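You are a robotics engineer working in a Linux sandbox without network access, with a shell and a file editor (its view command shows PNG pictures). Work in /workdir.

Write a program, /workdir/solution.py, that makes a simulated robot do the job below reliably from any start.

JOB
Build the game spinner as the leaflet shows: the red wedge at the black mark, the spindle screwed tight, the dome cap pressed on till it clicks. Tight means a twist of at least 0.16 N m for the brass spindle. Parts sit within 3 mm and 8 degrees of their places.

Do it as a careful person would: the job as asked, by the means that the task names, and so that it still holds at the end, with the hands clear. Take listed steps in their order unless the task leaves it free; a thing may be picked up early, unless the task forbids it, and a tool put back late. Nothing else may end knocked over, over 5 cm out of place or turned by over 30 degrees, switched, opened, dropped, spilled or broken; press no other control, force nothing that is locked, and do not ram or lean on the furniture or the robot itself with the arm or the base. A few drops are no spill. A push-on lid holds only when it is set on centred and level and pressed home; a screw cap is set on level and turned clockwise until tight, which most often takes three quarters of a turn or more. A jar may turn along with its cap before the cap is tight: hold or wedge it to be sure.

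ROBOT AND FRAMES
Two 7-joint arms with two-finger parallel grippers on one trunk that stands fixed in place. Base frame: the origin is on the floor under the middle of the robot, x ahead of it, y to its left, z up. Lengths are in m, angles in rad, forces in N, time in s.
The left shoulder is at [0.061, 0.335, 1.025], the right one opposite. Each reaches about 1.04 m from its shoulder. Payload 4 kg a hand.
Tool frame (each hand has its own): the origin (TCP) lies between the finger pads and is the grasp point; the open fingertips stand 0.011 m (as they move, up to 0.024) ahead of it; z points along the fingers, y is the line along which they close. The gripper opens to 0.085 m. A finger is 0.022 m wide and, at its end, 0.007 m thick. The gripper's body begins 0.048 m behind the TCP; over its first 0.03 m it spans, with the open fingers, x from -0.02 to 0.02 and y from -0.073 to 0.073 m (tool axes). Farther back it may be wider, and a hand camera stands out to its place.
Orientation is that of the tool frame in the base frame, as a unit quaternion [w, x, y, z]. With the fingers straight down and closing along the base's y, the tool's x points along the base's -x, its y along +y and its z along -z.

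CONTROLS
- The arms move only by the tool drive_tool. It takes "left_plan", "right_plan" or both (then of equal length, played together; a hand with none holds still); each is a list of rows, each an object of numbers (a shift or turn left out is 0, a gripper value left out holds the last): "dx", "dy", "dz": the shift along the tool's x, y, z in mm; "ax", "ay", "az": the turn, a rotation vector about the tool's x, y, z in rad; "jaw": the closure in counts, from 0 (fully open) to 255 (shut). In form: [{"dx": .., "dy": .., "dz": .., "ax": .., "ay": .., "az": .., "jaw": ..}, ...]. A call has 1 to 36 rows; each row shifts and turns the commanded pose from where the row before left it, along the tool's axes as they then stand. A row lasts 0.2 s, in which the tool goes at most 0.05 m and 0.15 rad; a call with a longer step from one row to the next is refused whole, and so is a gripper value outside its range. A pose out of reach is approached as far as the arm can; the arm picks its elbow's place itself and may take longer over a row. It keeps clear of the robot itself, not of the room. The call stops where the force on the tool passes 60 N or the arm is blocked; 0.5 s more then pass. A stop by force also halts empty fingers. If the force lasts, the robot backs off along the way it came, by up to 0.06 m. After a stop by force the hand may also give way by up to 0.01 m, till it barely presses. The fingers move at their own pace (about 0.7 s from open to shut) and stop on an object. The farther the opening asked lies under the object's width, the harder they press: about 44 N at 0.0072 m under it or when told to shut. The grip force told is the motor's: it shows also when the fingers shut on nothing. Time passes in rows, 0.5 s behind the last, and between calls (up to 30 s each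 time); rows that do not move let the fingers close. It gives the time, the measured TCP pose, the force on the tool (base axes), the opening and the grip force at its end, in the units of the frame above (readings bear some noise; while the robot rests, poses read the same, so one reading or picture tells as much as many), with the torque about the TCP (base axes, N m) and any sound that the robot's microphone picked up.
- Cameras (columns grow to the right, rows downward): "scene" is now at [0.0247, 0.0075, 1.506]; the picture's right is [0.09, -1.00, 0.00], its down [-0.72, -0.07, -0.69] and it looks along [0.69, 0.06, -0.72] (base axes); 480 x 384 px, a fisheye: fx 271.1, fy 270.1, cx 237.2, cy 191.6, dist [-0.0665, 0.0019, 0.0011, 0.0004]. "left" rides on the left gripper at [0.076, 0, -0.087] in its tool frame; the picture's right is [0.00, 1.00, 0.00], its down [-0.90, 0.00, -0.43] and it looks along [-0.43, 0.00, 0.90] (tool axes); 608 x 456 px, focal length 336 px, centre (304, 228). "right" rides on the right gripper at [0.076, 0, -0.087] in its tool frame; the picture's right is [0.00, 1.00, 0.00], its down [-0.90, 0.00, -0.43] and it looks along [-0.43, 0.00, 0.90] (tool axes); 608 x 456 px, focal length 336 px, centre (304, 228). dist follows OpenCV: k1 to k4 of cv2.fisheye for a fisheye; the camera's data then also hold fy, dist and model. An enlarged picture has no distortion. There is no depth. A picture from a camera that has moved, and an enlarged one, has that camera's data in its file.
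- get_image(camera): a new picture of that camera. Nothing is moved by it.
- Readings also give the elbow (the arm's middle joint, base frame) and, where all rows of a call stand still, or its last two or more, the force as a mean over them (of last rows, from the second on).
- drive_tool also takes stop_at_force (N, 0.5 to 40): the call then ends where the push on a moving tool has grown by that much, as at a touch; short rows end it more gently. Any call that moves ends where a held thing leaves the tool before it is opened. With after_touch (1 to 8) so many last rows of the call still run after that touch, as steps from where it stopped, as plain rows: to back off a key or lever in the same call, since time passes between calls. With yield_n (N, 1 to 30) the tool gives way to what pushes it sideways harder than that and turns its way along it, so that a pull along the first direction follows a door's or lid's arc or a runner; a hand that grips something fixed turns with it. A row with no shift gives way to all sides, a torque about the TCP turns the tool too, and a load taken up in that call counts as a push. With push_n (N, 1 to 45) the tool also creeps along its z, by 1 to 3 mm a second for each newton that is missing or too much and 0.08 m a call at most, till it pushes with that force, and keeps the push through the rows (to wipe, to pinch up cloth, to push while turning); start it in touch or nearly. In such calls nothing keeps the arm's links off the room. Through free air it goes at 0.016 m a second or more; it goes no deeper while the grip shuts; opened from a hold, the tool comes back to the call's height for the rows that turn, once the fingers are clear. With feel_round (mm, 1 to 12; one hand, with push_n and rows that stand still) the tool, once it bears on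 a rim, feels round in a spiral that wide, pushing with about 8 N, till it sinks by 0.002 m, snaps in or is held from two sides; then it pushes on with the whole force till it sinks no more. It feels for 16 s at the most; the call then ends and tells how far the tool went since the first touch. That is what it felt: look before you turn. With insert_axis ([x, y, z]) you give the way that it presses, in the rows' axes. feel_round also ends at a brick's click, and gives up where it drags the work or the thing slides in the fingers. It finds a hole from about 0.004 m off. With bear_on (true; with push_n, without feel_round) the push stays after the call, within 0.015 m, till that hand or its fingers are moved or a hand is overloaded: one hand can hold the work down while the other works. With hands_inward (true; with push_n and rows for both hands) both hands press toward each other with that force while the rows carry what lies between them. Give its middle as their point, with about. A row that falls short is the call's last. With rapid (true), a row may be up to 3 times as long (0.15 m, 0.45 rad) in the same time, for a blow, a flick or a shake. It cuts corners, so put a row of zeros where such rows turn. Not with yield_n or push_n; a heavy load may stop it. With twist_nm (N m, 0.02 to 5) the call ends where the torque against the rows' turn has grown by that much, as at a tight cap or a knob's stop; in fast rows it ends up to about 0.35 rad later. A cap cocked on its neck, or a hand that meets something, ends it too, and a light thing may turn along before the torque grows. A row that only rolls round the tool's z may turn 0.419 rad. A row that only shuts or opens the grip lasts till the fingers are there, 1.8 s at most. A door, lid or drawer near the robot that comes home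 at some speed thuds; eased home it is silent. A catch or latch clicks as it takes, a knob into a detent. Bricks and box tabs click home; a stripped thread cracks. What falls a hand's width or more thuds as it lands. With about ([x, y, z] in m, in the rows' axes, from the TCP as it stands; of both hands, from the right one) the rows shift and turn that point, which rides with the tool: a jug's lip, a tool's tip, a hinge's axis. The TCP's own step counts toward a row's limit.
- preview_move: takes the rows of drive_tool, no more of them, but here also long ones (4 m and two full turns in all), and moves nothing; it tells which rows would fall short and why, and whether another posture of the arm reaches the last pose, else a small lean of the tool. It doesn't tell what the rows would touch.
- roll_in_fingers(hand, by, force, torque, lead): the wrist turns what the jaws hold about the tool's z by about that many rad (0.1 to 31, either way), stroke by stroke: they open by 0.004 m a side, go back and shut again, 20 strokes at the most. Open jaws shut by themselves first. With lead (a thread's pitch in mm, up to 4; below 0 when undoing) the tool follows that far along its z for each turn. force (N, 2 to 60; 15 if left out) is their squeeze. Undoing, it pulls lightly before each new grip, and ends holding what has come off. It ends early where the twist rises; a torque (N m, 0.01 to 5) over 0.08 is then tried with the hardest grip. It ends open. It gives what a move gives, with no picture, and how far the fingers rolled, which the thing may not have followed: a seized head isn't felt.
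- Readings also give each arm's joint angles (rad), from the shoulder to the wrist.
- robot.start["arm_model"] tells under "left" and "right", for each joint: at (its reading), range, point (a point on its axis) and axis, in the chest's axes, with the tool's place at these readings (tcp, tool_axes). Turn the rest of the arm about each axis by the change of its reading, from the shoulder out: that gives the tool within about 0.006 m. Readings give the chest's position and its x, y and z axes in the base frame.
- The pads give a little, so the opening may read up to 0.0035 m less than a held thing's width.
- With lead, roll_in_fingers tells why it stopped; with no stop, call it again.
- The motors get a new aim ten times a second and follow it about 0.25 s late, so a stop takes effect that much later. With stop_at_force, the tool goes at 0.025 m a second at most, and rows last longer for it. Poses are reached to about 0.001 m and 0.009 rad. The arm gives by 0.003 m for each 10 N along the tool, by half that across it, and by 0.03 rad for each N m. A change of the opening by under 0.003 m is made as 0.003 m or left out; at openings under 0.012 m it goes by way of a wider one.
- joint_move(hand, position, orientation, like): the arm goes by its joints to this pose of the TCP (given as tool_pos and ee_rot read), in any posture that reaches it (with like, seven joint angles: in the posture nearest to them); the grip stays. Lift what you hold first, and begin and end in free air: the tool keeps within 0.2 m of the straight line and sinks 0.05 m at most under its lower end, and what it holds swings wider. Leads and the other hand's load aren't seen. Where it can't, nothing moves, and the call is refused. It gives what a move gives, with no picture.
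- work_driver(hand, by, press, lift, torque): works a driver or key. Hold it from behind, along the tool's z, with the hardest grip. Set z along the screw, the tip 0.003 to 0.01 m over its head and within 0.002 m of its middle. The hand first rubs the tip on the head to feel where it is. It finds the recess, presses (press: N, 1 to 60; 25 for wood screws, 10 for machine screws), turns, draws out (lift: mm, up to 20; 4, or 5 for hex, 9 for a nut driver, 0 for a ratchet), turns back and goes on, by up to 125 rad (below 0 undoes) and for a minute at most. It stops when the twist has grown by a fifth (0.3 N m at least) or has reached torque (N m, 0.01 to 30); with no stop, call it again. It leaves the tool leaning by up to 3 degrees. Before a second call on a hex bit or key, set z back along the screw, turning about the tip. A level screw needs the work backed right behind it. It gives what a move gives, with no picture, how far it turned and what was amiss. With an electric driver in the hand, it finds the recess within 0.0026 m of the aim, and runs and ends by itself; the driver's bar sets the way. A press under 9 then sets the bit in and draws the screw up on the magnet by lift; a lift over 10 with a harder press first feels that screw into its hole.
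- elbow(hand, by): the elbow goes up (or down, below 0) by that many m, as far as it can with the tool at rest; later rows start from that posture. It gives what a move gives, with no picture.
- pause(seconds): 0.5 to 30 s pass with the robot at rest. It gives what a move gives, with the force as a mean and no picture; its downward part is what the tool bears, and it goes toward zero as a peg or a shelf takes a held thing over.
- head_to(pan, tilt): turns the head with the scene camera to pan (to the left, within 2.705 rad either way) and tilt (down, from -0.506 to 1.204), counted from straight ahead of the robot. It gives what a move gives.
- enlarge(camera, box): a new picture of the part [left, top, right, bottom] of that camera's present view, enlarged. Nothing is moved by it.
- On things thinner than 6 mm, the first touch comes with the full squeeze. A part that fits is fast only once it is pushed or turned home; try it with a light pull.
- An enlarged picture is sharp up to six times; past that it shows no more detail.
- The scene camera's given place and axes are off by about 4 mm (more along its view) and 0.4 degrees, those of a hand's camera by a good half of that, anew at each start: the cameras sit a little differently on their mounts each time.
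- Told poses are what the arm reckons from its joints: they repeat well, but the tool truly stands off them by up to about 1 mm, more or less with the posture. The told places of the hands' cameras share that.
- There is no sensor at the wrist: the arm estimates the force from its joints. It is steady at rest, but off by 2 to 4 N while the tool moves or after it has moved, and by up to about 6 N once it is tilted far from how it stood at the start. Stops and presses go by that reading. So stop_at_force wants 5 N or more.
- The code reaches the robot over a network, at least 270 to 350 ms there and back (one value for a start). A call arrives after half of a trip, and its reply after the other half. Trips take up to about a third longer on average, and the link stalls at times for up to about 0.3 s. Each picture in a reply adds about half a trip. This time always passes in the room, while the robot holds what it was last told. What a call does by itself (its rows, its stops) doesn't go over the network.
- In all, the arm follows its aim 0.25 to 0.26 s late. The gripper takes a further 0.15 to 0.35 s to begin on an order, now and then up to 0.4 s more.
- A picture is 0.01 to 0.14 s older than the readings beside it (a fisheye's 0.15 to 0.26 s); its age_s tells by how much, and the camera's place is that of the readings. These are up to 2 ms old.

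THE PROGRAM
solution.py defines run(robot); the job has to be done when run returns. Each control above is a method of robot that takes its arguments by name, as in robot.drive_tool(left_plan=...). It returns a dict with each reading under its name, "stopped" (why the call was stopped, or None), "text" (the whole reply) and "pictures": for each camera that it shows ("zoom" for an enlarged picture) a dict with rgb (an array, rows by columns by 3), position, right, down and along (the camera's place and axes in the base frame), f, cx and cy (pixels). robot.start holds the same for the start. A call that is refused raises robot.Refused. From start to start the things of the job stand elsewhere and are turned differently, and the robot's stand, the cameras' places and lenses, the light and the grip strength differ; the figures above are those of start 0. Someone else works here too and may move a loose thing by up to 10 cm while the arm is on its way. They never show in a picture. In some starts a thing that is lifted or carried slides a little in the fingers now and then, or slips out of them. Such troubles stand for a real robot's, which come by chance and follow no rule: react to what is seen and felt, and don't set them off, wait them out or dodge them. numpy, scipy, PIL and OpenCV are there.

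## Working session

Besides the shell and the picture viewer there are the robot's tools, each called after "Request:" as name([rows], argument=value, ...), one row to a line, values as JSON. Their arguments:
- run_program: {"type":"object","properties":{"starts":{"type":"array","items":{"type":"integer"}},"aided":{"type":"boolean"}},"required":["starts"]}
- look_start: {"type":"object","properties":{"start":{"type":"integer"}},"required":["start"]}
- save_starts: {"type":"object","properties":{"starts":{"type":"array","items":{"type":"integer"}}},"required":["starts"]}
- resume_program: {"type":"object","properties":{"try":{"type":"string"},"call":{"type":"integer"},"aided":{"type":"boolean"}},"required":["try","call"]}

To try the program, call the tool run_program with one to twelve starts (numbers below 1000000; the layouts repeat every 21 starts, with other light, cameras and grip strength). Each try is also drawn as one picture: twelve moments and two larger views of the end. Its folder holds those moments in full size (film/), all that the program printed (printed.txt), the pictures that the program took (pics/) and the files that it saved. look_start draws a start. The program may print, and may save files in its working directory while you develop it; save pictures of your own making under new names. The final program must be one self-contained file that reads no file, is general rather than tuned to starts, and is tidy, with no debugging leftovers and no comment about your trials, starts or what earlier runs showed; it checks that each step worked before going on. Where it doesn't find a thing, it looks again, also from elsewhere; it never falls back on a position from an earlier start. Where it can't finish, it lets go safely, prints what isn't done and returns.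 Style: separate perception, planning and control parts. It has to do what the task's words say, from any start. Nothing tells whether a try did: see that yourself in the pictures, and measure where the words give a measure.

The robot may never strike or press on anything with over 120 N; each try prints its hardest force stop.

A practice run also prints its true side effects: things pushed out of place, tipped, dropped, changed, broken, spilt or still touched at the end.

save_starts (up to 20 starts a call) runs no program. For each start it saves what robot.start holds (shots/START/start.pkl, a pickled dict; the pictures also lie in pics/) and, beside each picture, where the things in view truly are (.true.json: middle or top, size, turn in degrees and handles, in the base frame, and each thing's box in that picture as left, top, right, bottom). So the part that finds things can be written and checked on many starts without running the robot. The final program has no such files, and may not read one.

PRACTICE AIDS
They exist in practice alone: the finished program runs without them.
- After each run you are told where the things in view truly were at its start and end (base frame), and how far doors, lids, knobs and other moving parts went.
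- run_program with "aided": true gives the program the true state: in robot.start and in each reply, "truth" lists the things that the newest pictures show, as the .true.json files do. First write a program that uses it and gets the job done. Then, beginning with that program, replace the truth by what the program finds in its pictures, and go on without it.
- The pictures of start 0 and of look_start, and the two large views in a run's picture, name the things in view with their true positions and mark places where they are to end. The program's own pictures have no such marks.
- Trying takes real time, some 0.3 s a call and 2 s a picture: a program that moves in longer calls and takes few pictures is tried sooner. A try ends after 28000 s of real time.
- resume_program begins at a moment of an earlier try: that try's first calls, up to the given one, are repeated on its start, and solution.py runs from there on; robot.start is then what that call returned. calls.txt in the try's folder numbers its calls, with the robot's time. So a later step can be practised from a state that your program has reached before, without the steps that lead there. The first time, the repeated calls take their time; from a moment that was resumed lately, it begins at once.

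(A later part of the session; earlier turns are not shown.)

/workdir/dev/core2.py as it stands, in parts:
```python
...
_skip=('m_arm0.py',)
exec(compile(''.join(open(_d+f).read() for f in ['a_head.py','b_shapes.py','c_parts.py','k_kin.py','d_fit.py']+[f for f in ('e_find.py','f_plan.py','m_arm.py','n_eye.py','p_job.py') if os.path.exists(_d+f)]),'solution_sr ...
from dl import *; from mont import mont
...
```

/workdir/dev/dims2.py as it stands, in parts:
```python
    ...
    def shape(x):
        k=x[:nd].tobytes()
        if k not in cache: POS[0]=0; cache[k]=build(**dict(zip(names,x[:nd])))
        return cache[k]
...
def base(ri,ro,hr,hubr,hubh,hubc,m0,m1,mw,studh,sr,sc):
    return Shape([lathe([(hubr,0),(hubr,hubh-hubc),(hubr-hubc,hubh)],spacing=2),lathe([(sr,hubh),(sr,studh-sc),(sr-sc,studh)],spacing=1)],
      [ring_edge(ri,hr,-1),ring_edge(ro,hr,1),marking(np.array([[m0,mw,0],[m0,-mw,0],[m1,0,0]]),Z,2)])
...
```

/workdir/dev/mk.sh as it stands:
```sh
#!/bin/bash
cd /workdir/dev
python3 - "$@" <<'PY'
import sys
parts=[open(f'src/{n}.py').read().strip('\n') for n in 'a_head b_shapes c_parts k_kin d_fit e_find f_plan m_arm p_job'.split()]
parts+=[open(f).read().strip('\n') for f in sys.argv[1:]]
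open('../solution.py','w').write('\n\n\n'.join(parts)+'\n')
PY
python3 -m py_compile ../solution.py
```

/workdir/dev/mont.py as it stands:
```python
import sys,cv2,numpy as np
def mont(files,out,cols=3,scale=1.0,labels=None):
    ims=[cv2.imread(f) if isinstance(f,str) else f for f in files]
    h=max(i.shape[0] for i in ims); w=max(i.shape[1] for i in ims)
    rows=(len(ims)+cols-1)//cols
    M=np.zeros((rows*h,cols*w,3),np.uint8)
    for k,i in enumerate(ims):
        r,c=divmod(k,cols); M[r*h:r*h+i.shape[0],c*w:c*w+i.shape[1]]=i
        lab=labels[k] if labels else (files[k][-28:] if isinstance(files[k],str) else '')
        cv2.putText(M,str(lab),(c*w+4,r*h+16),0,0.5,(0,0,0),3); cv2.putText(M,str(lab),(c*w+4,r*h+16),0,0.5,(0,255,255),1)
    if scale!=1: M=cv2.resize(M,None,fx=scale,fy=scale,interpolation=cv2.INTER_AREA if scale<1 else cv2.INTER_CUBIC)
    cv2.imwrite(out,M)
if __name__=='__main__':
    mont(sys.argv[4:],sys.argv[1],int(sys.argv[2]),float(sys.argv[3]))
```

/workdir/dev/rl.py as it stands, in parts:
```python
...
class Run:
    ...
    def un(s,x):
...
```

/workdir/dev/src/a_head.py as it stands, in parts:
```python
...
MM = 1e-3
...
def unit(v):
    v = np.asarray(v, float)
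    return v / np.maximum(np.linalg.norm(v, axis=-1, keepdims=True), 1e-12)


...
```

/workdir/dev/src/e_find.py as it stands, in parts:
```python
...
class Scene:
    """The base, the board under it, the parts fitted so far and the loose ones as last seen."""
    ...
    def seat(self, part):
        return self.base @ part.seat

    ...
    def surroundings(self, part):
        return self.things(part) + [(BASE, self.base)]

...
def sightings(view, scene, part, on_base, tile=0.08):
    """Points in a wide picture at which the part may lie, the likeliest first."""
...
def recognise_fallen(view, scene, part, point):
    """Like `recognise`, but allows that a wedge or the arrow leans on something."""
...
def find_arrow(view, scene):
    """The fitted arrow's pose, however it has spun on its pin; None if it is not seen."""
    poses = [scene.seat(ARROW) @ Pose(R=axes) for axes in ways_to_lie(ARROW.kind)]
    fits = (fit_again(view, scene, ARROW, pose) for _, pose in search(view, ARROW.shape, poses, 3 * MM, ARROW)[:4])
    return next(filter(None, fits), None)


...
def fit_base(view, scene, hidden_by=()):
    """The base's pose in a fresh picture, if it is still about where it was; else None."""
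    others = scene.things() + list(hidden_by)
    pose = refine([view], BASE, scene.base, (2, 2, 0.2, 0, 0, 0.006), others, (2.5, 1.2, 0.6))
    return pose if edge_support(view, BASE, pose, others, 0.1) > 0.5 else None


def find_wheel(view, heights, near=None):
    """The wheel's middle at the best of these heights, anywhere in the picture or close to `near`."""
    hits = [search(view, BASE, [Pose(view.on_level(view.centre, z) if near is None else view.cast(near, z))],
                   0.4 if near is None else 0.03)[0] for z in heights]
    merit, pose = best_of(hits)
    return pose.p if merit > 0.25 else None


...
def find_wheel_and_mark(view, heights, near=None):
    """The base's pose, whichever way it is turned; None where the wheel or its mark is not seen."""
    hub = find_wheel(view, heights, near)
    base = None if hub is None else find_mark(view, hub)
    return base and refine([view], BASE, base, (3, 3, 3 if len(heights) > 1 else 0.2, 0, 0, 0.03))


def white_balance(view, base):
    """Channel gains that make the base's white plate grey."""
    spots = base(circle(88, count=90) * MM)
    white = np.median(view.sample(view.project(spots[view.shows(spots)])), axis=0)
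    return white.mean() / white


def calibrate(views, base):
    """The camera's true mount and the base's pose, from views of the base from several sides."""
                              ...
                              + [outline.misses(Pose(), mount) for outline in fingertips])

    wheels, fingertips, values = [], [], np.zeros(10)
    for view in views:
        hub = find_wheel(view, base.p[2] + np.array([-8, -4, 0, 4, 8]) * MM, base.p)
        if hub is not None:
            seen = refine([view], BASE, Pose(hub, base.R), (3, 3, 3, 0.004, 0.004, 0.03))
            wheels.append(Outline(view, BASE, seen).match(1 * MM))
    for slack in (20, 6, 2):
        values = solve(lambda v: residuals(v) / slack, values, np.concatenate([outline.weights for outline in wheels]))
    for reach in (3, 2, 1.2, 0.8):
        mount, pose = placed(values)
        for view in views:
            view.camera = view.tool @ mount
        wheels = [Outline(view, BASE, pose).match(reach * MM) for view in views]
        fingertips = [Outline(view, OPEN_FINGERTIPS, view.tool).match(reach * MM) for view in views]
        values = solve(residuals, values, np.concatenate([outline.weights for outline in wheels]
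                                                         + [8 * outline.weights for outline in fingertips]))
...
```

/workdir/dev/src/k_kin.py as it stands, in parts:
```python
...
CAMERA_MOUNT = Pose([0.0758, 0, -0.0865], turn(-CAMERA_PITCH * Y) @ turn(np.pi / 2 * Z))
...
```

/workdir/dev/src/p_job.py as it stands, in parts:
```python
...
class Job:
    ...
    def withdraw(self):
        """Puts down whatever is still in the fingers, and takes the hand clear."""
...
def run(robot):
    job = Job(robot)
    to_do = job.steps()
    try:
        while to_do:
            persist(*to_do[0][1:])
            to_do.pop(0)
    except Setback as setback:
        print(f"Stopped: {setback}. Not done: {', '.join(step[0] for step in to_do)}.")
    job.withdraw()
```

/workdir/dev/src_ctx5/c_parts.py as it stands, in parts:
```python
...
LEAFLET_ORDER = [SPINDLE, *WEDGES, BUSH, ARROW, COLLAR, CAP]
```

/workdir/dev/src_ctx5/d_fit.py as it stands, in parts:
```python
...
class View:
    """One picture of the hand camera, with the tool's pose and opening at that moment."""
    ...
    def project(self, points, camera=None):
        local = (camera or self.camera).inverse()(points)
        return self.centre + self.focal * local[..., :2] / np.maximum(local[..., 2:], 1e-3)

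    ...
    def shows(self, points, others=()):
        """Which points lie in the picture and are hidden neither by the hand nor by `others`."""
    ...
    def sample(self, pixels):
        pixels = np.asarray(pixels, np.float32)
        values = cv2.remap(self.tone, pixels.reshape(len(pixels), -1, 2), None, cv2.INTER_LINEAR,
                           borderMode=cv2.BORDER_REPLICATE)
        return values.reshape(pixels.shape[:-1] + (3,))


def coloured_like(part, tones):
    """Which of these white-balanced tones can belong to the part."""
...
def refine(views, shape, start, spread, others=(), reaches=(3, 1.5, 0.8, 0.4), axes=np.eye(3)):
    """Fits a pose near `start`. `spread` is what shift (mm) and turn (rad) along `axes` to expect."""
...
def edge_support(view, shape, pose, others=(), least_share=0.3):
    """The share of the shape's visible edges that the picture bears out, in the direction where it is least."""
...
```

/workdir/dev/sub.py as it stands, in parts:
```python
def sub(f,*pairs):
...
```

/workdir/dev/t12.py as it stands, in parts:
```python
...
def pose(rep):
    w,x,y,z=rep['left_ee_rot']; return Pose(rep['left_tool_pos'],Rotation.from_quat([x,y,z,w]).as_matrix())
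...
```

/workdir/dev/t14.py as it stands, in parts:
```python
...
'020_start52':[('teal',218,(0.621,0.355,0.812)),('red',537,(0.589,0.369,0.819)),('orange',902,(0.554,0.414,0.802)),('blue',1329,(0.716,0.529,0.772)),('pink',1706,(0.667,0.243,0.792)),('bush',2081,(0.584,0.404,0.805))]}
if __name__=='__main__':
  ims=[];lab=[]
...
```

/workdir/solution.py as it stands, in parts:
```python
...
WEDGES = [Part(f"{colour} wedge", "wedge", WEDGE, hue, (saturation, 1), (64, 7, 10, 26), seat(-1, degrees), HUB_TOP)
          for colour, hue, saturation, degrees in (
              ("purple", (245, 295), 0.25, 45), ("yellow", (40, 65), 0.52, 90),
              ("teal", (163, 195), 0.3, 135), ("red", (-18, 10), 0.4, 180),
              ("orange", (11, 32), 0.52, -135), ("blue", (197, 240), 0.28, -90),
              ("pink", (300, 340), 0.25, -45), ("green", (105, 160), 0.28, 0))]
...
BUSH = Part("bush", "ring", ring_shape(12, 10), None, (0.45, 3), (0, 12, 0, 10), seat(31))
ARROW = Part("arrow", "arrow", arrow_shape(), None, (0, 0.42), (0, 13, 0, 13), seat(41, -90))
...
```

View /workdir/runs/024_start91/film.png

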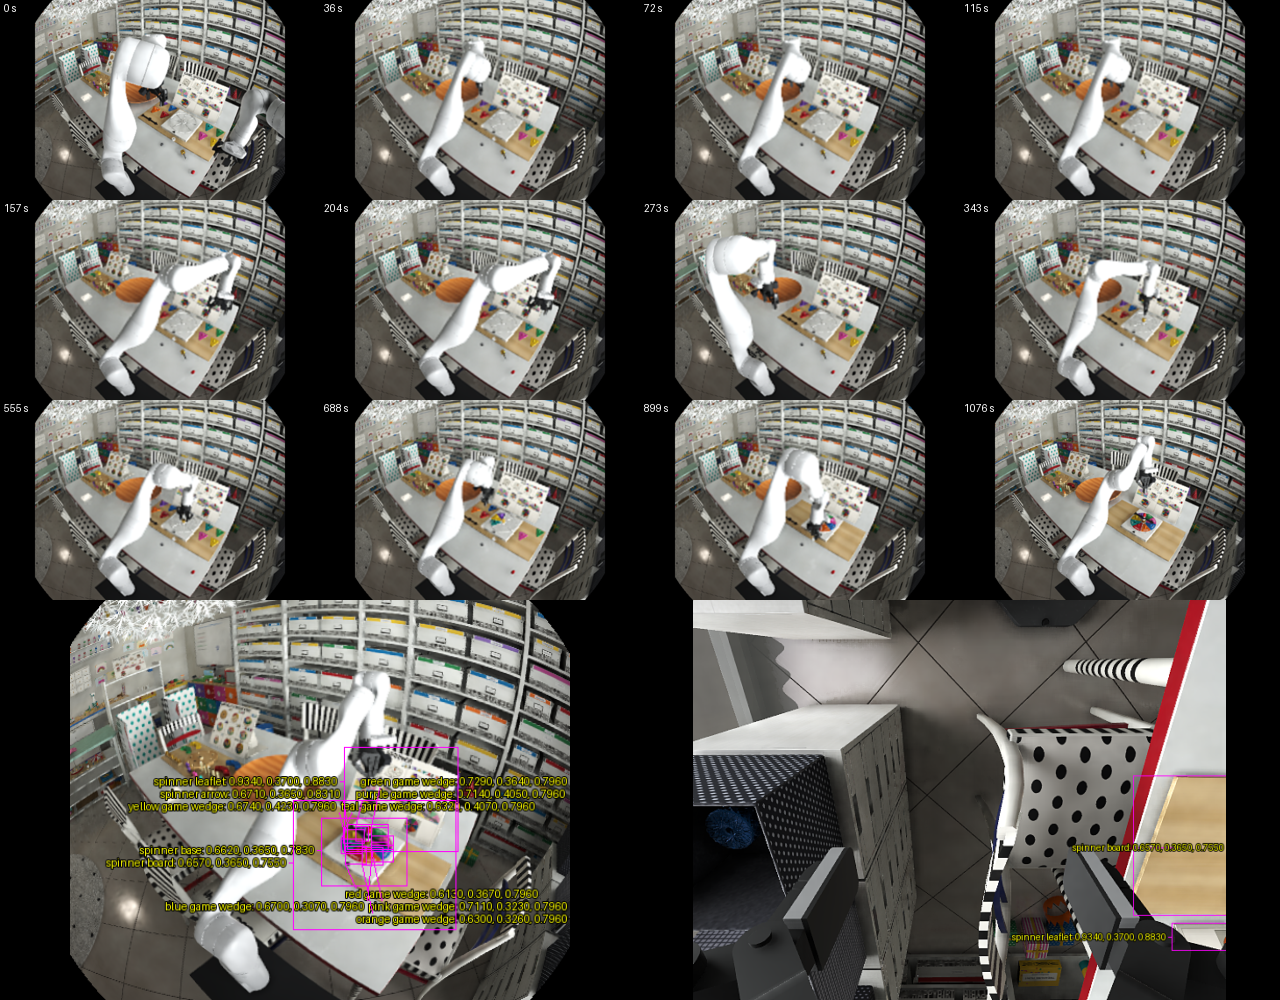

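```bash
cd /workdir; ls runs/003_start0/pics/*.png runs/004_start0/pics/*.png runs/005_start1/pics/*.png | sed 's/.*runs.//; s/_start//; s/pics.//' | tr '\n' ' ' | cut -c1-1500; echo; ls *.png dev/*.png dev/old 2>/dev/null
```

```text
0030/000_left.png 0030/000_right.png 0030/000_scene.png 0030/002_left.png 0030/003_zoom.png 0030/004_zoom.png 0030/005_zoom.png 0030/006_zoom.png 0030/007_zoom.png 0030/008_zoom.png 0040/000_left.png 0040/000_right.png 0040/000_scene.png 0040/004_zoom.png 0040/009_zoom.png 0040/014_zoom.png 0040/019_zoom.png 0040/024_zoom.png 0040/029_zoom.png 0040/034_zoom.png 0040/039_zoom.png 0040/044_zoom.png 0040/050_zoom.png 0040/054_zoom.png 0040/060_zoom.png 0040/065_zoom.png 0040/070_zoom.png 0051/000_left.png 0051/000_right.png 0051/000_scene.png 0051/090_left.png 0051/092_left.png 0051/095_left.png 0051/097_left.png 0051/099_left.png 0051/102_left.png 0051/104_left.png 0051/107_left.png 0051/109_left.png 

dev/m.png
dev/m2.png

dev/old:
src0
```

```bash
cd /workdir/dev; python3 - <<'EOF'
import cv2
from mont import mont
d='/workdir/runs/003_start0/pics/'
n=['002_left','003_zoom','004_zoom','005_zoom','006_zoom','007_zoom']
mont([cv2.imread(d+k+'.png') for k in n],'m.png',3,0.9,n)
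EOF
```

```text
(no output)
```

View /workdir/dev/m.png

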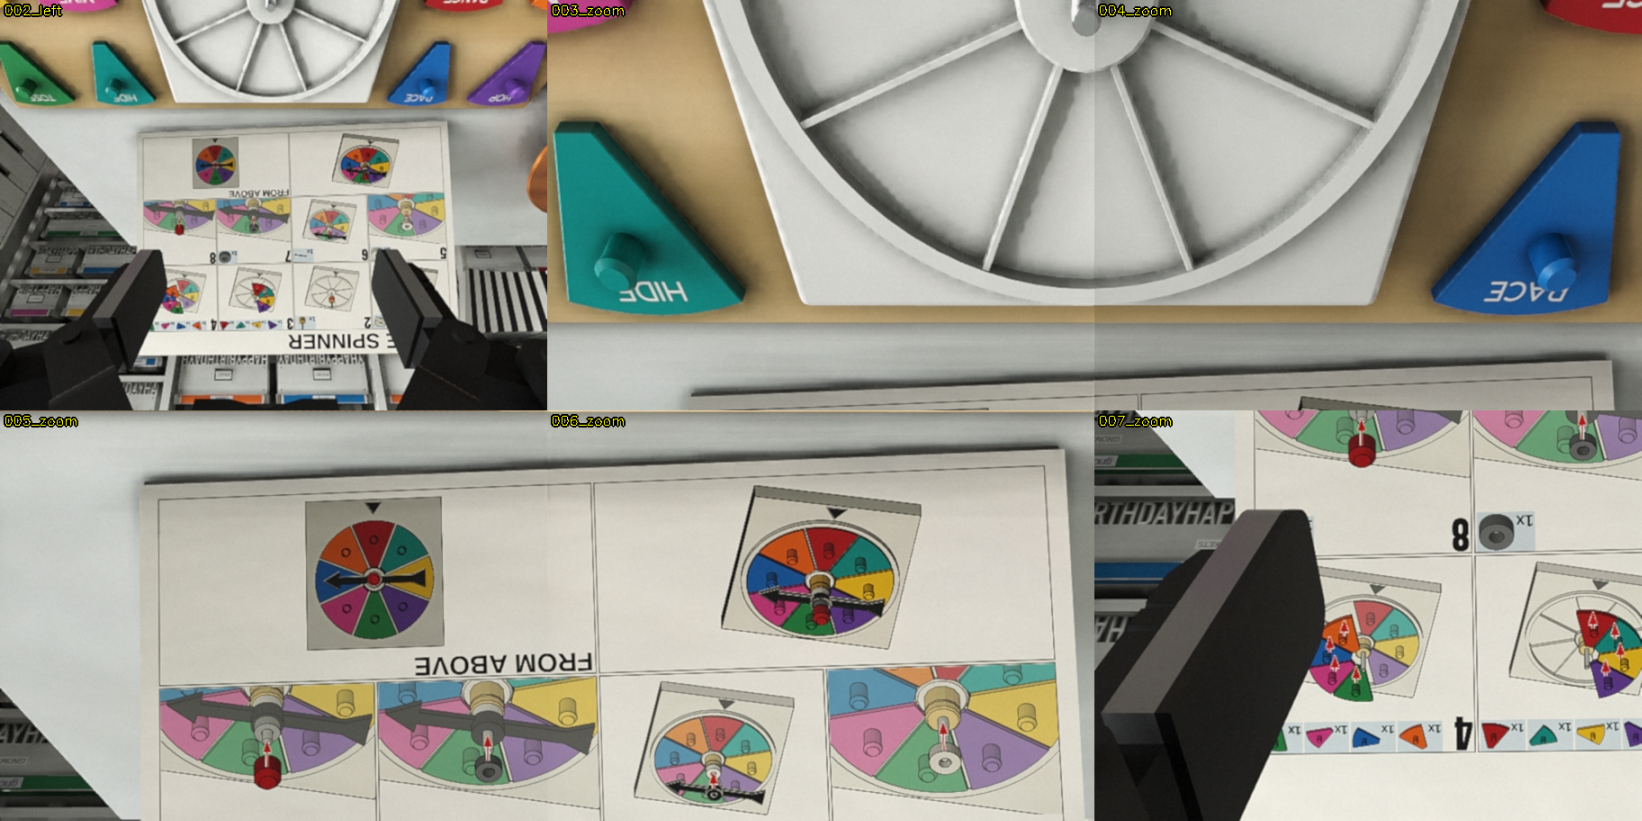

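```bash
cd /workdir/dev; cat > _e.py <<'EOF'
from sub import sub
sub('p_job.py',('''for step in to_do)}.")
    job.withdraw()''','''for step in to_do)}.")
    finally:
        job.withdraw()'''))
sub('e_find.py',('''    for slack in (20, 6, 2):
''','''    for slack in (20, 6, 2) if wheels else ():
'''))
EOF
python3 _e.py; ./mk.sh; python3 lint.py; cat > _v.py <<'EOF'
from rl import *
r=Run('024_start95'); c=[c for c in r.calls if c[1]=='sightings'][0]; v,sc,part,_=r.un(c[2])
v.tone[:]=0.5
print([sightings(v,sc,p,True) for p in (WEDGES[0],ARROW,BUSH)], recognise_fallen(v,sc,WEDGES[0],sc.base.p), recognise_fallen(v,sc,ARROW,sc.base.p), find_wheel_and_mark(v,sc.base.p[2:]), find_arrow(v,sc), fit_base(v,sc))
print(len(calibrate([v]*2,sc.base)))
EOF
python3 _v.py; grep -n -i -e 'open(' -e pickle -e 'print(' -e truth -e 'start [0-9]' -e debug -e trial ../solution.py; tail -22 ../solution.py; cp ../solution.py final_v1.py; md5sum ../solution.py
```

```text
unused def run
triple blanks 0 lines 1734
[[], [], []] (0.0, None) (0.0, None) None None None
2
1732:        print(f"Stopped: {setback}. Not done: {', '.join(step[0] for step in to_do)}.")
        """Puts down whatever is still in the fingers, and takes the hand clear."""
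        with suppress(Setback):
            if self.load:
                persist(self.set_down, 2)
        with suppress(Setback):
            if self.load:
                self.arm.lower(self.arm.aim.shifted(-0.35 * Z))
                self.release()
            self.arm.rise(max(0.02, CLEAR_HEIGHT - self.arm.pose.p[2]))


def run(robot):
    job = Job(robot)
    to_do = job.steps()
    try:
        while to_do:
            persist(*to_do[0][1:])
            to_do.pop(0)
    except Setback as setback:
        print(f"Stopped: {setback}. Not done: {', '.join(step[0] for step in to_do)}.")
    finally:
        job.withdraw()
0715cfc239a1aebe9ea63d4fff2f8804  ../solution.py
```

Request:
run_program(starts=[96,97,99,102,103,104])

```text
start 96: the program ran to its end; ended at 1105 s after 436 calls; force stops 0; side effects: none; picture: runs/025_start96/film.png
truly, at the start (base frame, m): spinner base middle [0.645, 0.37, 0.783], turned -90.0 degrees; red game wedge middle [0.637, 0.542, 0.774], turned -90.0 degrees; teal game wedge middle [0.742, 0.198, 0.774], turned -90.0 degrees; yellow game wedge middle [0.637, 0.102, 0.774], turned -90.0 degrees; purple game wedge middle [0.742, 0.638, 0.774], turned -90.0 degrees; green game wedge middle [0.742, 0.102, 0.774], turned -90.0 degrees; pink game wedge middle [0.637, 0.198, 0.774], turned -90.0 degrees; blue game wedge middle [0.742, 0.542, 0.774], turned -90.0 degrees; orange game wedge middle [0.637, 0.638, 0.774], turned -90.0 degrees; nylon bush middle [0.797, 0.312, 0.761], turned 69.0 degrees; spinner arrow middle [0.53, 0.592, 0.767], turned -90.0 degrees; top collar middle [0.53, 0.125, 0.765], turned -90.0 degrees; brass spindle middle [0.439, 0.245, 0.763], turned 52.0 degrees; dome cap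 middle [0.344, 0.246, 0.76], turned -112.0 degrees; spinner board middle [0.64, 0.37, 0.755], turned -90.0 degrees
truly, at the end (base frame, m): spinner base middle [0.645, 0.37, 0.783], turned -90.0 degrees; red game wedge middle [0.597, 0.369, 0.796], turned 90.0 degrees; teal game wedge middle [0.615, 0.411, 0.796], turned 45.0 degrees; yellow game wedge middle [0.655, 0.428, 0.796], turned 0.0 degrees; purple game wedge middle [0.696, 0.411, 0.796], turned -45.0 degrees; green game wedge middle [0.713, 0.37, 0.796], turned -90.0 degrees; pink game wedge middle [0.696, 0.329, 0.796], turned -135.0 degrees; blue game wedge middle [0.655, 0.312, 0.796], turned 180.0 degrees; orange game wedge middle [0.614, 0.329, 0.796], turned 135.0 degrees; spinner arrow middle [0.655, 0.369, 0.831], turned -90.0 degrees; brass spindle middle [0.655, 0.37, 0.825], turned 91.0 degrees; dome cap middle [0.655, 0.37, 0.86], turned -110.0 degrees; spinner board middle [0.64, 0.37, 0.755], turned -90.0 degrees; spinner leaflet middle [0.934, 0.37, 0.883], turned -90.0 degrees

start 97: the program ran to its end; ended at 1038 s after 395 calls; force stops 0; side effects: none; picture: runs/025_start97/film.png
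truly, at the start (base frame, m): spinner base middle [0.627, 0.359, 0.783], turned -90.0 degrees; red game wedge middle [0.62, 0.531, 0.774], turned -90.0 degrees; teal game wedge middle [0.723, 0.186, 0.774], turned -90.0 degrees; yellow game wedge middle [0.618, 0.091, 0.774], turned -90.0 degrees; purple game wedge middle [0.726, 0.626, 0.774], turned -90.0 degrees; green game wedge middle [0.723, 0.09, 0.774], turned -90.0 degrees; pink game wedge middle [0.618, 0.187, 0.774], turned -90.0 degrees; blue game wedge middle [0.725, 0.53, 0.774], turned -90.0 degrees; orange game wedge middle [0.621, 0.627, 0.774], turned -90.0 degrees; nylon bush middle [0.354, 0.308, 0.755], turned -171.0 degrees; spinner arrow middle [0.514, 0.582, 0.767], turned -90.0 degrees; top collar middle [0.321, 0.117, 0.754], turned 12.0 degrees; brass spindle middle [0.441, 0.186, 0.763], turned 53.0 degrees; dome cap middle [0.315, 0.202, 0.76], turned 171.0 degrees; spinner board middle [0.622, 0.359, 0.755], turned -90.0 degrees
truly, at the end (base frame, m): spinner base middle [0.627, 0.359, 0.783], turned -90.0 degrees; red game wedge middle [0.579, 0.36, 0.796], turned 90.0 degrees; teal game wedge middle [0.597, 0.4, 0.796], turned 45.0 degrees; yellow game wedge middle [0.638, 0.417, 0.796], turned -1.0 degrees; purple game wedge middle [0.679, 0.399, 0.796], turned -45.0 degrees; green game wedge middle [0.695, 0.359, 0.796], turned -90.0 degrees; pink game wedge middle [0.678, 0.318, 0.796], turned -135.0 degrees; blue game wedge middle [0.637, 0.301, 0.796], turned 180.0 degrees; orange game wedge middle [0.596, 0.318, 0.796], turned 135.0 degrees; nylon bush middle [0.638, 0.359, 0.82], turned 115.0 degrees; spinner arrow middle [0.638, 0.359, 0.831], turned -91.0 degrees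; top collar middle [0.638, 0.359, 0.842], turned 71.0 degrees; brass spindle middle [0.637, 0.359, 0.825], turned -105.0 degrees; dome cap middle [0.637, 0.359, 0.86], turned 36.0 degrees; spinner board middle [0.622, 0.359, 0.755], turned -90.0 degrees; spinner leaflet middle [0.884, 0.37, 0.883], turned -90.0 degrees

start 99: the program ran to its end; ended at 1037 s after 404 calls; force stops 0; side effects: none; picture: runs/025_start99/film.png
truly, at the start (base frame, m): spinner base middle [0.645, 0.37, 0.783], turned -90.0 degrees; red game wedge middle [0.637, 0.542, 0.774], turned -90.0 degrees; teal game wedge middle [0.742, 0.198, 0.774], turned -90.0 degrees; yellow game wedge middle [0.637, 0.102, 0.774], turned -90.0 degrees; purple game wedge middle [0.742, 0.638, 0.774], turned -90.0 degrees; green game wedge middle [0.742, 0.102, 0.774], turned -90.0 degrees; pink game wedge middle [0.637, 0.198, 0.774], turned -90.0 degrees; blue game wedge middle [0.742, 0.542, 0.774], turned -90.0 degrees; orange game wedge middle [0.637, 0.638, 0.774], turned -90.0 degrees; nylon bush middle [0.53, 0.171, 0.766], turned -90.0 degrees; spinner arrow middle [0.53, 0.592, 0.767], turned -90.0 degrees; top collar middle [0.439, 0.256, 0.754], turned -75.0 degrees; brass spindle middle [0.44, 0.189, 0.763], turned 42.0 degrees; dome cap middle [0.53, 0.079, 0.771], turned -90.0 degrees; spinner board middle [0.64, 0.37, 0.755], turned -90.0 degrees
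truly, at the end (base frame, m): spinner base middle [0.645, 0.37, 0.783], turned -90.0 degrees; red game wedge middle [0.598, 0.37, 0.796], turned 90.0 degrees; teal game wedge middle [0.615, 0.412, 0.796], turned 45.0 degrees; yellow game wedge middle [0.656, 0.427, 0.796], turned 0.0 degrees; purple game wedge middle [0.697, 0.411, 0.796], turned -45.0 degrees; green game wedge middle [0.713, 0.37, 0.796], turned -90.0 degrees; pink game wedge middle [0.697, 0.329, 0.796], turned -135.0 degrees; blue game wedge middle [0.655, 0.312, 0.796], turned 180.0 degrees; orange game wedge middle [0.615, 0.329, 0.796], turned 135.0 degrees; nylon bush middle [0.656, 0.37, 0.82], turned 93.0 degrees; spinner arrow middle [0.656, 0.369, 0.831], turned -91.0 degrees; top collar middle [0.656, 0.37, 0.842], turned -61.0 degrees; brass spindle middle [0.655, 0.37, 0.825], turned -106.0 degrees; dome cap middle [0.655, 0.37, 0.86], turned -46.0 degrees; spinner board middle [0.64, 0.37, 0.755], turned -90.0 degrees; spinner leaflet middle [0.934, 0.37, 0.883], turned -90.0 degrees
Stopped: not seen in its place: yellow wedge. Not done: check the spinner.

start 102: the program ran to its end; ended at 1075 s after 424 calls; force stops 0; side effects: none; picture: runs/025_start102/film.png
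truly, at the start (base frame, m): spinner base middle [0.665, 0.363, 0.783], turned -90.0 degrees; red game wedge middle [0.658, 0.535, 0.774], turned -90.0 degrees; teal game wedge middle [0.761, 0.191, 0.774], turned -90.0 degrees; yellow game wedge middle [0.655, 0.095, 0.774], turned -90.0 degrees; purple game wedge middle [0.763, 0.631, 0.774], turned -90.0 degrees; green game wedge middle [0.76, 0.095, 0.774], turned -90.0 degrees; pink game wedge middle [0.656, 0.191, 0.774], turned -90.0 degrees; blue game wedge middle [0.763, 0.535, 0.774], turned -90.0 degrees; orange game wedge middle [0.658, 0.631, 0.774], turned -90.0 degrees; nylon bush middle [0.549, 0.165, 0.766], turned -90.0 degrees; spinner arrow middle [0.551, 0.586, 0.767], turned -90.0 degrees; top collar middle [0.378, 0.322, 0.754], turned -179.0 degrees; brass spindle middle [0.448, 0.232, 0.763], turned -117.0 degrees; dome cap middle [0.457, 0.143, 0.76], turned 127.0 degrees; spinner board middle [0.66, 0.363, 0.755], turned -90.0 degrees
truly, at the end (base frame, m): spinner base middle [0.665, 0.364, 0.783], turned -90.0 degrees; red game wedge middle [0.617, 0.365, 0.796], turned 89.0 degrees; teal game wedge middle [0.634, 0.405, 0.796], turned 45.0 degrees; yellow game wedge middle [0.676, 0.422, 0.796], turned 0.0 degrees; purple game wedge middle [0.717, 0.405, 0.796], turned -45.0 degrees; green game wedge middle [0.733, 0.364, 0.796], turned -90.0 degrees; pink game wedge middle [0.715, 0.324, 0.796], turned -135.0 degrees; blue game wedge middle [0.674, 0.306, 0.796], turned -180.0 degrees; orange game wedge middle [0.634, 0.324, 0.796], turned 134.0 degrees; nylon bush middle [0.675, 0.364, 0.82], turned -60.0 degrees; spinner arrow middle [0.675, 0.365, 0.831], turned -90.0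 degrees; top collar middle [0.675, 0.364, 0.842], turned -150.0 degrees; brass spindle middle [0.675, 0.364, 0.825], turned 120.0 degrees; dome cap middle [0.675, 0.364, 0.86], turned 157.0 degrees; spinner board middle [0.66, 0.363, 0.755], turned -90.0 degrees; spinner leaflet middle [0.934, 0.37, 0.883], turned -90.0 degrees

start 103: the program ran to its end; ended at 1008 s after 386 calls; force stops 0; side effects: none; picture: runs/025_start103/film.png
truly, at the start (base frame, m): spinner base middle [0.645, 0.37, 0.783], turned -90.0 degrees; red game wedge middle [0.601, 0.54, 0.774], turned -11.0 degrees; teal game wedge middle [0.742, 0.198, 0.774], turned -90.0 degrees; yellow game wedge middle [0.637, 0.102, 0.774], turned -90.0 degrees; purple game wedge middle [0.742, 0.638, 0.774], turned -90.0 degrees; green game wedge middle [0.742, 0.102, 0.774], turned -90.0 degrees; pink game wedge middle [0.637, 0.198, 0.774], turned -90.0 degrees; blue game wedge middle [0.742, 0.542, 0.774], turned -90.0 degrees; orange game wedge middle [0.637, 0.638, 0.774], turned -90.0 degrees; nylon bush middle [0.805, 0.286, 0.755], turned -86.0 degrees; spinner arrow middle [0.53, 0.592, 0.767], turned -90.0 degrees; top collar middle [0.458, 0.15, 0.754], turned -29.0 degrees; brass spindle middle [0.433, 0.243, 0.763], turned 136.0 degrees; dome cap middle [0.53, 0.079, 0.771], turned -90.0 degrees; spinner board middle [0.64, 0.37, 0.755], turned -90.0 degrees
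truly, at the end (base frame, m): spinner base middle [0.644, 0.37, 0.783], turned -90.0 degrees; red game wedge middle [0.596, 0.37, 0.796], turned 90.0 degrees; teal game wedge middle [0.614, 0.41, 0.796], turned 45.0 degrees; yellow game wedge middle [0.654, 0.427, 0.796], turned 0.0 degrees; purple game wedge middle [0.696, 0.411, 0.796], turned -45.0 degrees; green game wedge middle [0.712, 0.369, 0.796], turned -90.0 degrees; pink game wedge middle [0.695, 0.328, 0.796], turned -135.0 degrees; blue game wedge middle [0.655, 0.311, 0.796], turned 180.0 degrees; orange game wedge middle [0.614, 0.329, 0.796], turned 135.0 degrees; nylon bush middle [0.655, 0.369, 0.82], turned 154.0 degrees; spinner arrow middle [0.654, 0.37, 0.831], turned -90.0 degrees; top collar middle [0.653, 0.369, 0.842], turned -1.0 degrees; brass spindle middle [0.654, 0.37, 0.825], turned 85.0 degrees; dome cap middle [0.654, 0.37, 0.86], turned -59.0 degrees; spinner board middle [0.64, 0.37, 0.755], turned -90.0 degrees; spinner leaflet middle [0.934, 0.37, 0.883], turned -90.0 degrees

start 104: the program ran to its end; ended at 973 s after 365 calls; force stops 0; side effects: none; picture: runs/025_start104/film.png
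truly, at the start (base frame, m): spinner base middle [0.715, 0.364, 0.783], turned -88.0 degrees; red game wedge middle [0.703, 0.536, 0.774], turned -88.0 degrees; teal game wedge middle [0.817, 0.195, 0.774], turned -88.0 degrees; yellow game wedge middle [0.714, 0.096, 0.774], turned -88.0 degrees; purple game wedge middle [0.805, 0.635, 0.774], turned -88.0 degrees; green game wedge middle [0.819, 0.099, 0.774], turned -88.0 degrees; pink game wedge middle [0.712, 0.192, 0.774], turned -88.0 degrees; blue game wedge middle [0.8, 0.54, 0.774], turned 165.0 degrees; orange game wedge middle [0.7, 0.632, 0.774], turned -88.0 degrees; nylon bush middle [0.5, 0.437, 0.755], turned 129.0 degrees; spinner arrow middle [0.594, 0.583, 0.767], turned -88.0 degrees; top collar middle [0.388, 0.206, 0.754], turned 82.0 degrees; brass spindle middle [0.55, 0.284, 0.774], turned 157.0 degrees; dome cap middle [0.608, 0.07, 0.771], turned -88.0 degrees; spinner board middle [0.71, 0.364, 0.755], turned -88.0 degrees
truly, at the end (base frame, m): spinner base middle [0.715, 0.364, 0.783], turned -89.0 degrees; red game wedge middle [0.668, 0.363, 0.796], turned 91.0 degrees; teal game wedge middle [0.684, 0.404, 0.796], turned 46.0 degrees; yellow game wedge middle [0.724, 0.422, 0.796], turned 2.0 degrees; purple game wedge middle [0.765, 0.406, 0.796], turned -43.0 degrees; green game wedge middle [0.783, 0.366, 0.796], turned -89.0 degrees; pink game wedge middle [0.767, 0.325, 0.796], turned -133.0 degrees; blue game wedge middle [0.727, 0.306, 0.796], turned -178.0 degrees; orange game wedge middle [0.686, 0.323, 0.796], turned 136.0 degrees; nylon bush middle [0.726, 0.364, 0.82], turned 116.0 degrees; spinner arrow middle [0.726, 0.364, 0.831], turned -88.0 degrees;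 top collar middle [0.726, 0.365, 0.842], turned -53.0 degrees; brass spindle middle [0.725, 0.364, 0.825], turned 108.0 degrees; dome cap middle [0.725, 0.364, 0.86], turned -73.0 degrees; spinner board middle [0.71, 0.364, 0.755], turned -88.0 degrees; spinner leaflet middle [0.984, 0.37, 0.883], turned -90.0 degrees
```

```bash
cd /workdir/dev; tail -32 ../runs/025_start99/calls.txt | cut -c1-110 | tail -14; for d in ../runs/025_*; do echo $(basename $d) left:$(grep -c 'left the tool' $d/calls.txt) torque:$(grep -c 'rose to the torque' $d/calls.txt) snap:$(grep -c snap $d/calls.txt); done; ls ../runs/025_start99 ../runs/025_start99/pics | tail -20 | tr '\n' ' '; python3 - <<'EOF'
import cv2,glob
from mont import mont
k=lambda f:int(f.split('/')[-1].split('_')[0])
a=sorted(glob.glob('/workdir/runs/025_start99/pics/*.png'),key=k)[-6:]
b=sorted(glob.glob('/workdir/runs/025_start96/pics/*.png'),key=k)
b=[f for f in b if 'zoom' in f][-6:]
mont([cv2.imread(f) for f in a+b],'m.png',4,0.65,[f.split('start')[1].replace('/pics','') for f in a+b])
EOF
```

```text
391 1005.0 s get_image
392 1007.0 s drive_tool
393 1007.4 s get_image
394 1012.4 s drive_tool
395 1012.7 s get_image
396 1017.6 s drive_tool
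397 1017.9 s get_image
398 1019.8 s drive_tool
399 1020.1 s get_image
400 1028.5 s drive_tool
401 1028.9 s get_image
402 1033.7 s drive_tool
403 1034.1 s get_image
404 1036.9 s drive_tool
025_start102 left:0 torque:0 snap:0
025_start103 left:0 torque:0 snap:0
025_start104 left:0 torque:0 snap:0
025_start96 left:0 torque:0 snap:0
025_start97 left:0 torque:0 snap:0
025_start99 left:0 torque:0 snap:0
426_left.json 426_left.png 427_zoom.json 427_zoom.png 429_left.json 429_left.png 437_left.json 437_left.png 439_left.json 439_left.png 441_left.json 441_left.png 443_left.json 443_left.png 445_left.json 445_left.png 447_left.json 447_left.png 449_left.json 449_left.png 
```

View /workdir/dev/m.png

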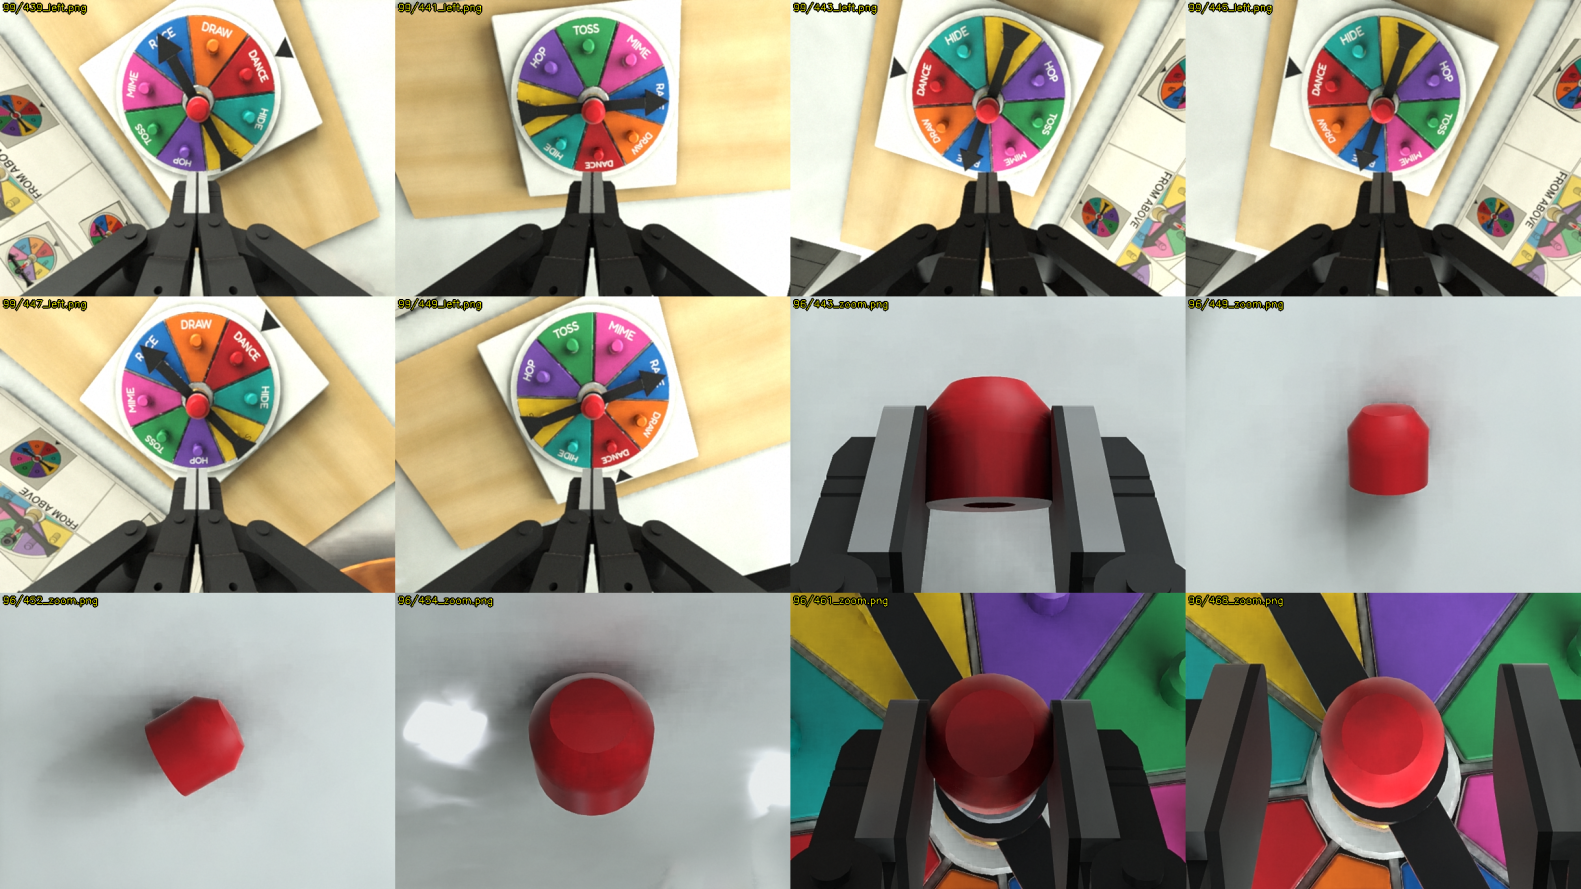

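```bash
cd /workdir/dev; cat > t18.py <<'EOF'
from rl import *
import json
def load(f,op,mount=CAMERA_MOUNT,bal=np.ones(3)):
    j=json.load(open(f[:-4]+'.json')); j={k:(np.array(v) if isinstance(v,list) else v) for k,v in j.items()}; j['rgb']=cv2.imread(f)[:,:,::-1].copy()
    return View(j,op,mount,bal)
def rebuild(d,last=6):
    fs=sorted(glob.glob(d+'/pics/*_left.png'),key=lambda f:int(f.split('/')[-1].split('_')[0]))[1:]
    v0=load(fs[0],0.085); hub=find_wheel(v0,np.arange(0.7,0.87,0.012)); v=load(fs[1],0.085); base=find_wheel_and_mark(v,hub[2]+np.arange(-16,17,4)*MM,hub)
    bal=white_balance(v,base); mount,base=calibrate([load(f,0.085,bal=bal) for f in fs[2:7]],base)
    sc=Scene(base); sc.fitted=list(LEAFLET_ORDER)
    return sc,[load(f,0.0,mount,bal) for f in fs[-last:]]
if __name__=='__main__':
  sc,vs=rebuild('/workdir/runs/025_start99')
  for v in vs:
    sc.base=fit_base(v,sc) or sc.base; o=[]
    for part in (WEDGES[1],WEDGES[5],WEDGES[0]):
        others=sc.surroundings(part); pose=refine([v],part.shape,sc.seat(part),(3,3,0.3,0.005,0.005,0.04),others)
        body=pose(part.shape.body); body=body[v.shows(body+4*MM*unit(v.camera.p-body),others)]
        o.append('%s e%.2f c%.2f n%d miss%s'%(part.name[:3],edge_support(v,part.shape,pose,others),coloured_like(part,v.sample(v.project(body))).mean(),len(body),((pose(part.shape.middle)-sc.seat(part)(part.shape.middle))*1e3).round(1)))
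    print(*o)
EOF
python3 t18.py; grep -h "fit_again \['yellow" ../runs/024*/events.txt | awk '{print $1,$6}' | tr '\n' ' '; for d in ../runs/024*; do tail -30 $d/events.txt | grep -c 'fit_again.*None'; done
```

```text
yel e0.39 c1.00 n5 miss[ 0.1 -1.1  0. ] blu e0.72 c1.00 n10 miss[-0.5 -0.   0. ] pur e0.77 c1.00 n8 miss[ 1.  -0.4 -0. ]
yel e0.39 c1.00 n6 miss[-0.1 -0.7  0. ] blu e0.66 c1.00 n9 miss[-0.7  0.2 -0. ] pur e0.83 c1.00 n11 miss[ 0.8 -0.3  0. ]
yel e0.41 c1.00 n6 miss[-0.5  0.6  0. ] blu e0.79 c1.00 n4 miss[-0.2  0.5  0. ] pur e0.78 c1.00 n11 miss[ 0.8 -0.4  0. ]
yel e0.41 c1.00 n5 miss[-0.5  0.5  0. ] blu e0.81 c1.00 n4 miss[-0.3  0.4  0. ] pur e0.77 c1.00 n11 miss[ 0.8 -0.4  0. ]
yel e0.41 c1.00 n6 miss[ 0.2 -0.8  0. ] blu e0.73 c1.00 n10 miss[ 0.3 -0.   0. ] pur e0.79 c1.00 n6 miss[ 0.9 -0.3 -0. ]
yel e0.31 c1.00 n6 miss[-0.2 -0.8  0. ] blu e0.58 c1.00 n9 miss[0.4 0.2 0. ] pur e0.83 c1.00 n11 miss[ 0.7 -0.3  0. ]
138 P([629.9 374 P([706.7 166 P([591.6 397 P([669.6 159 P([590.5 395 P([672.5 144 P([529.2 370 P([605.8 143 P([579.4 375 P([655. 157 P([629.4 386 None 388 P([707.3 0
0
0
0
0
1
```

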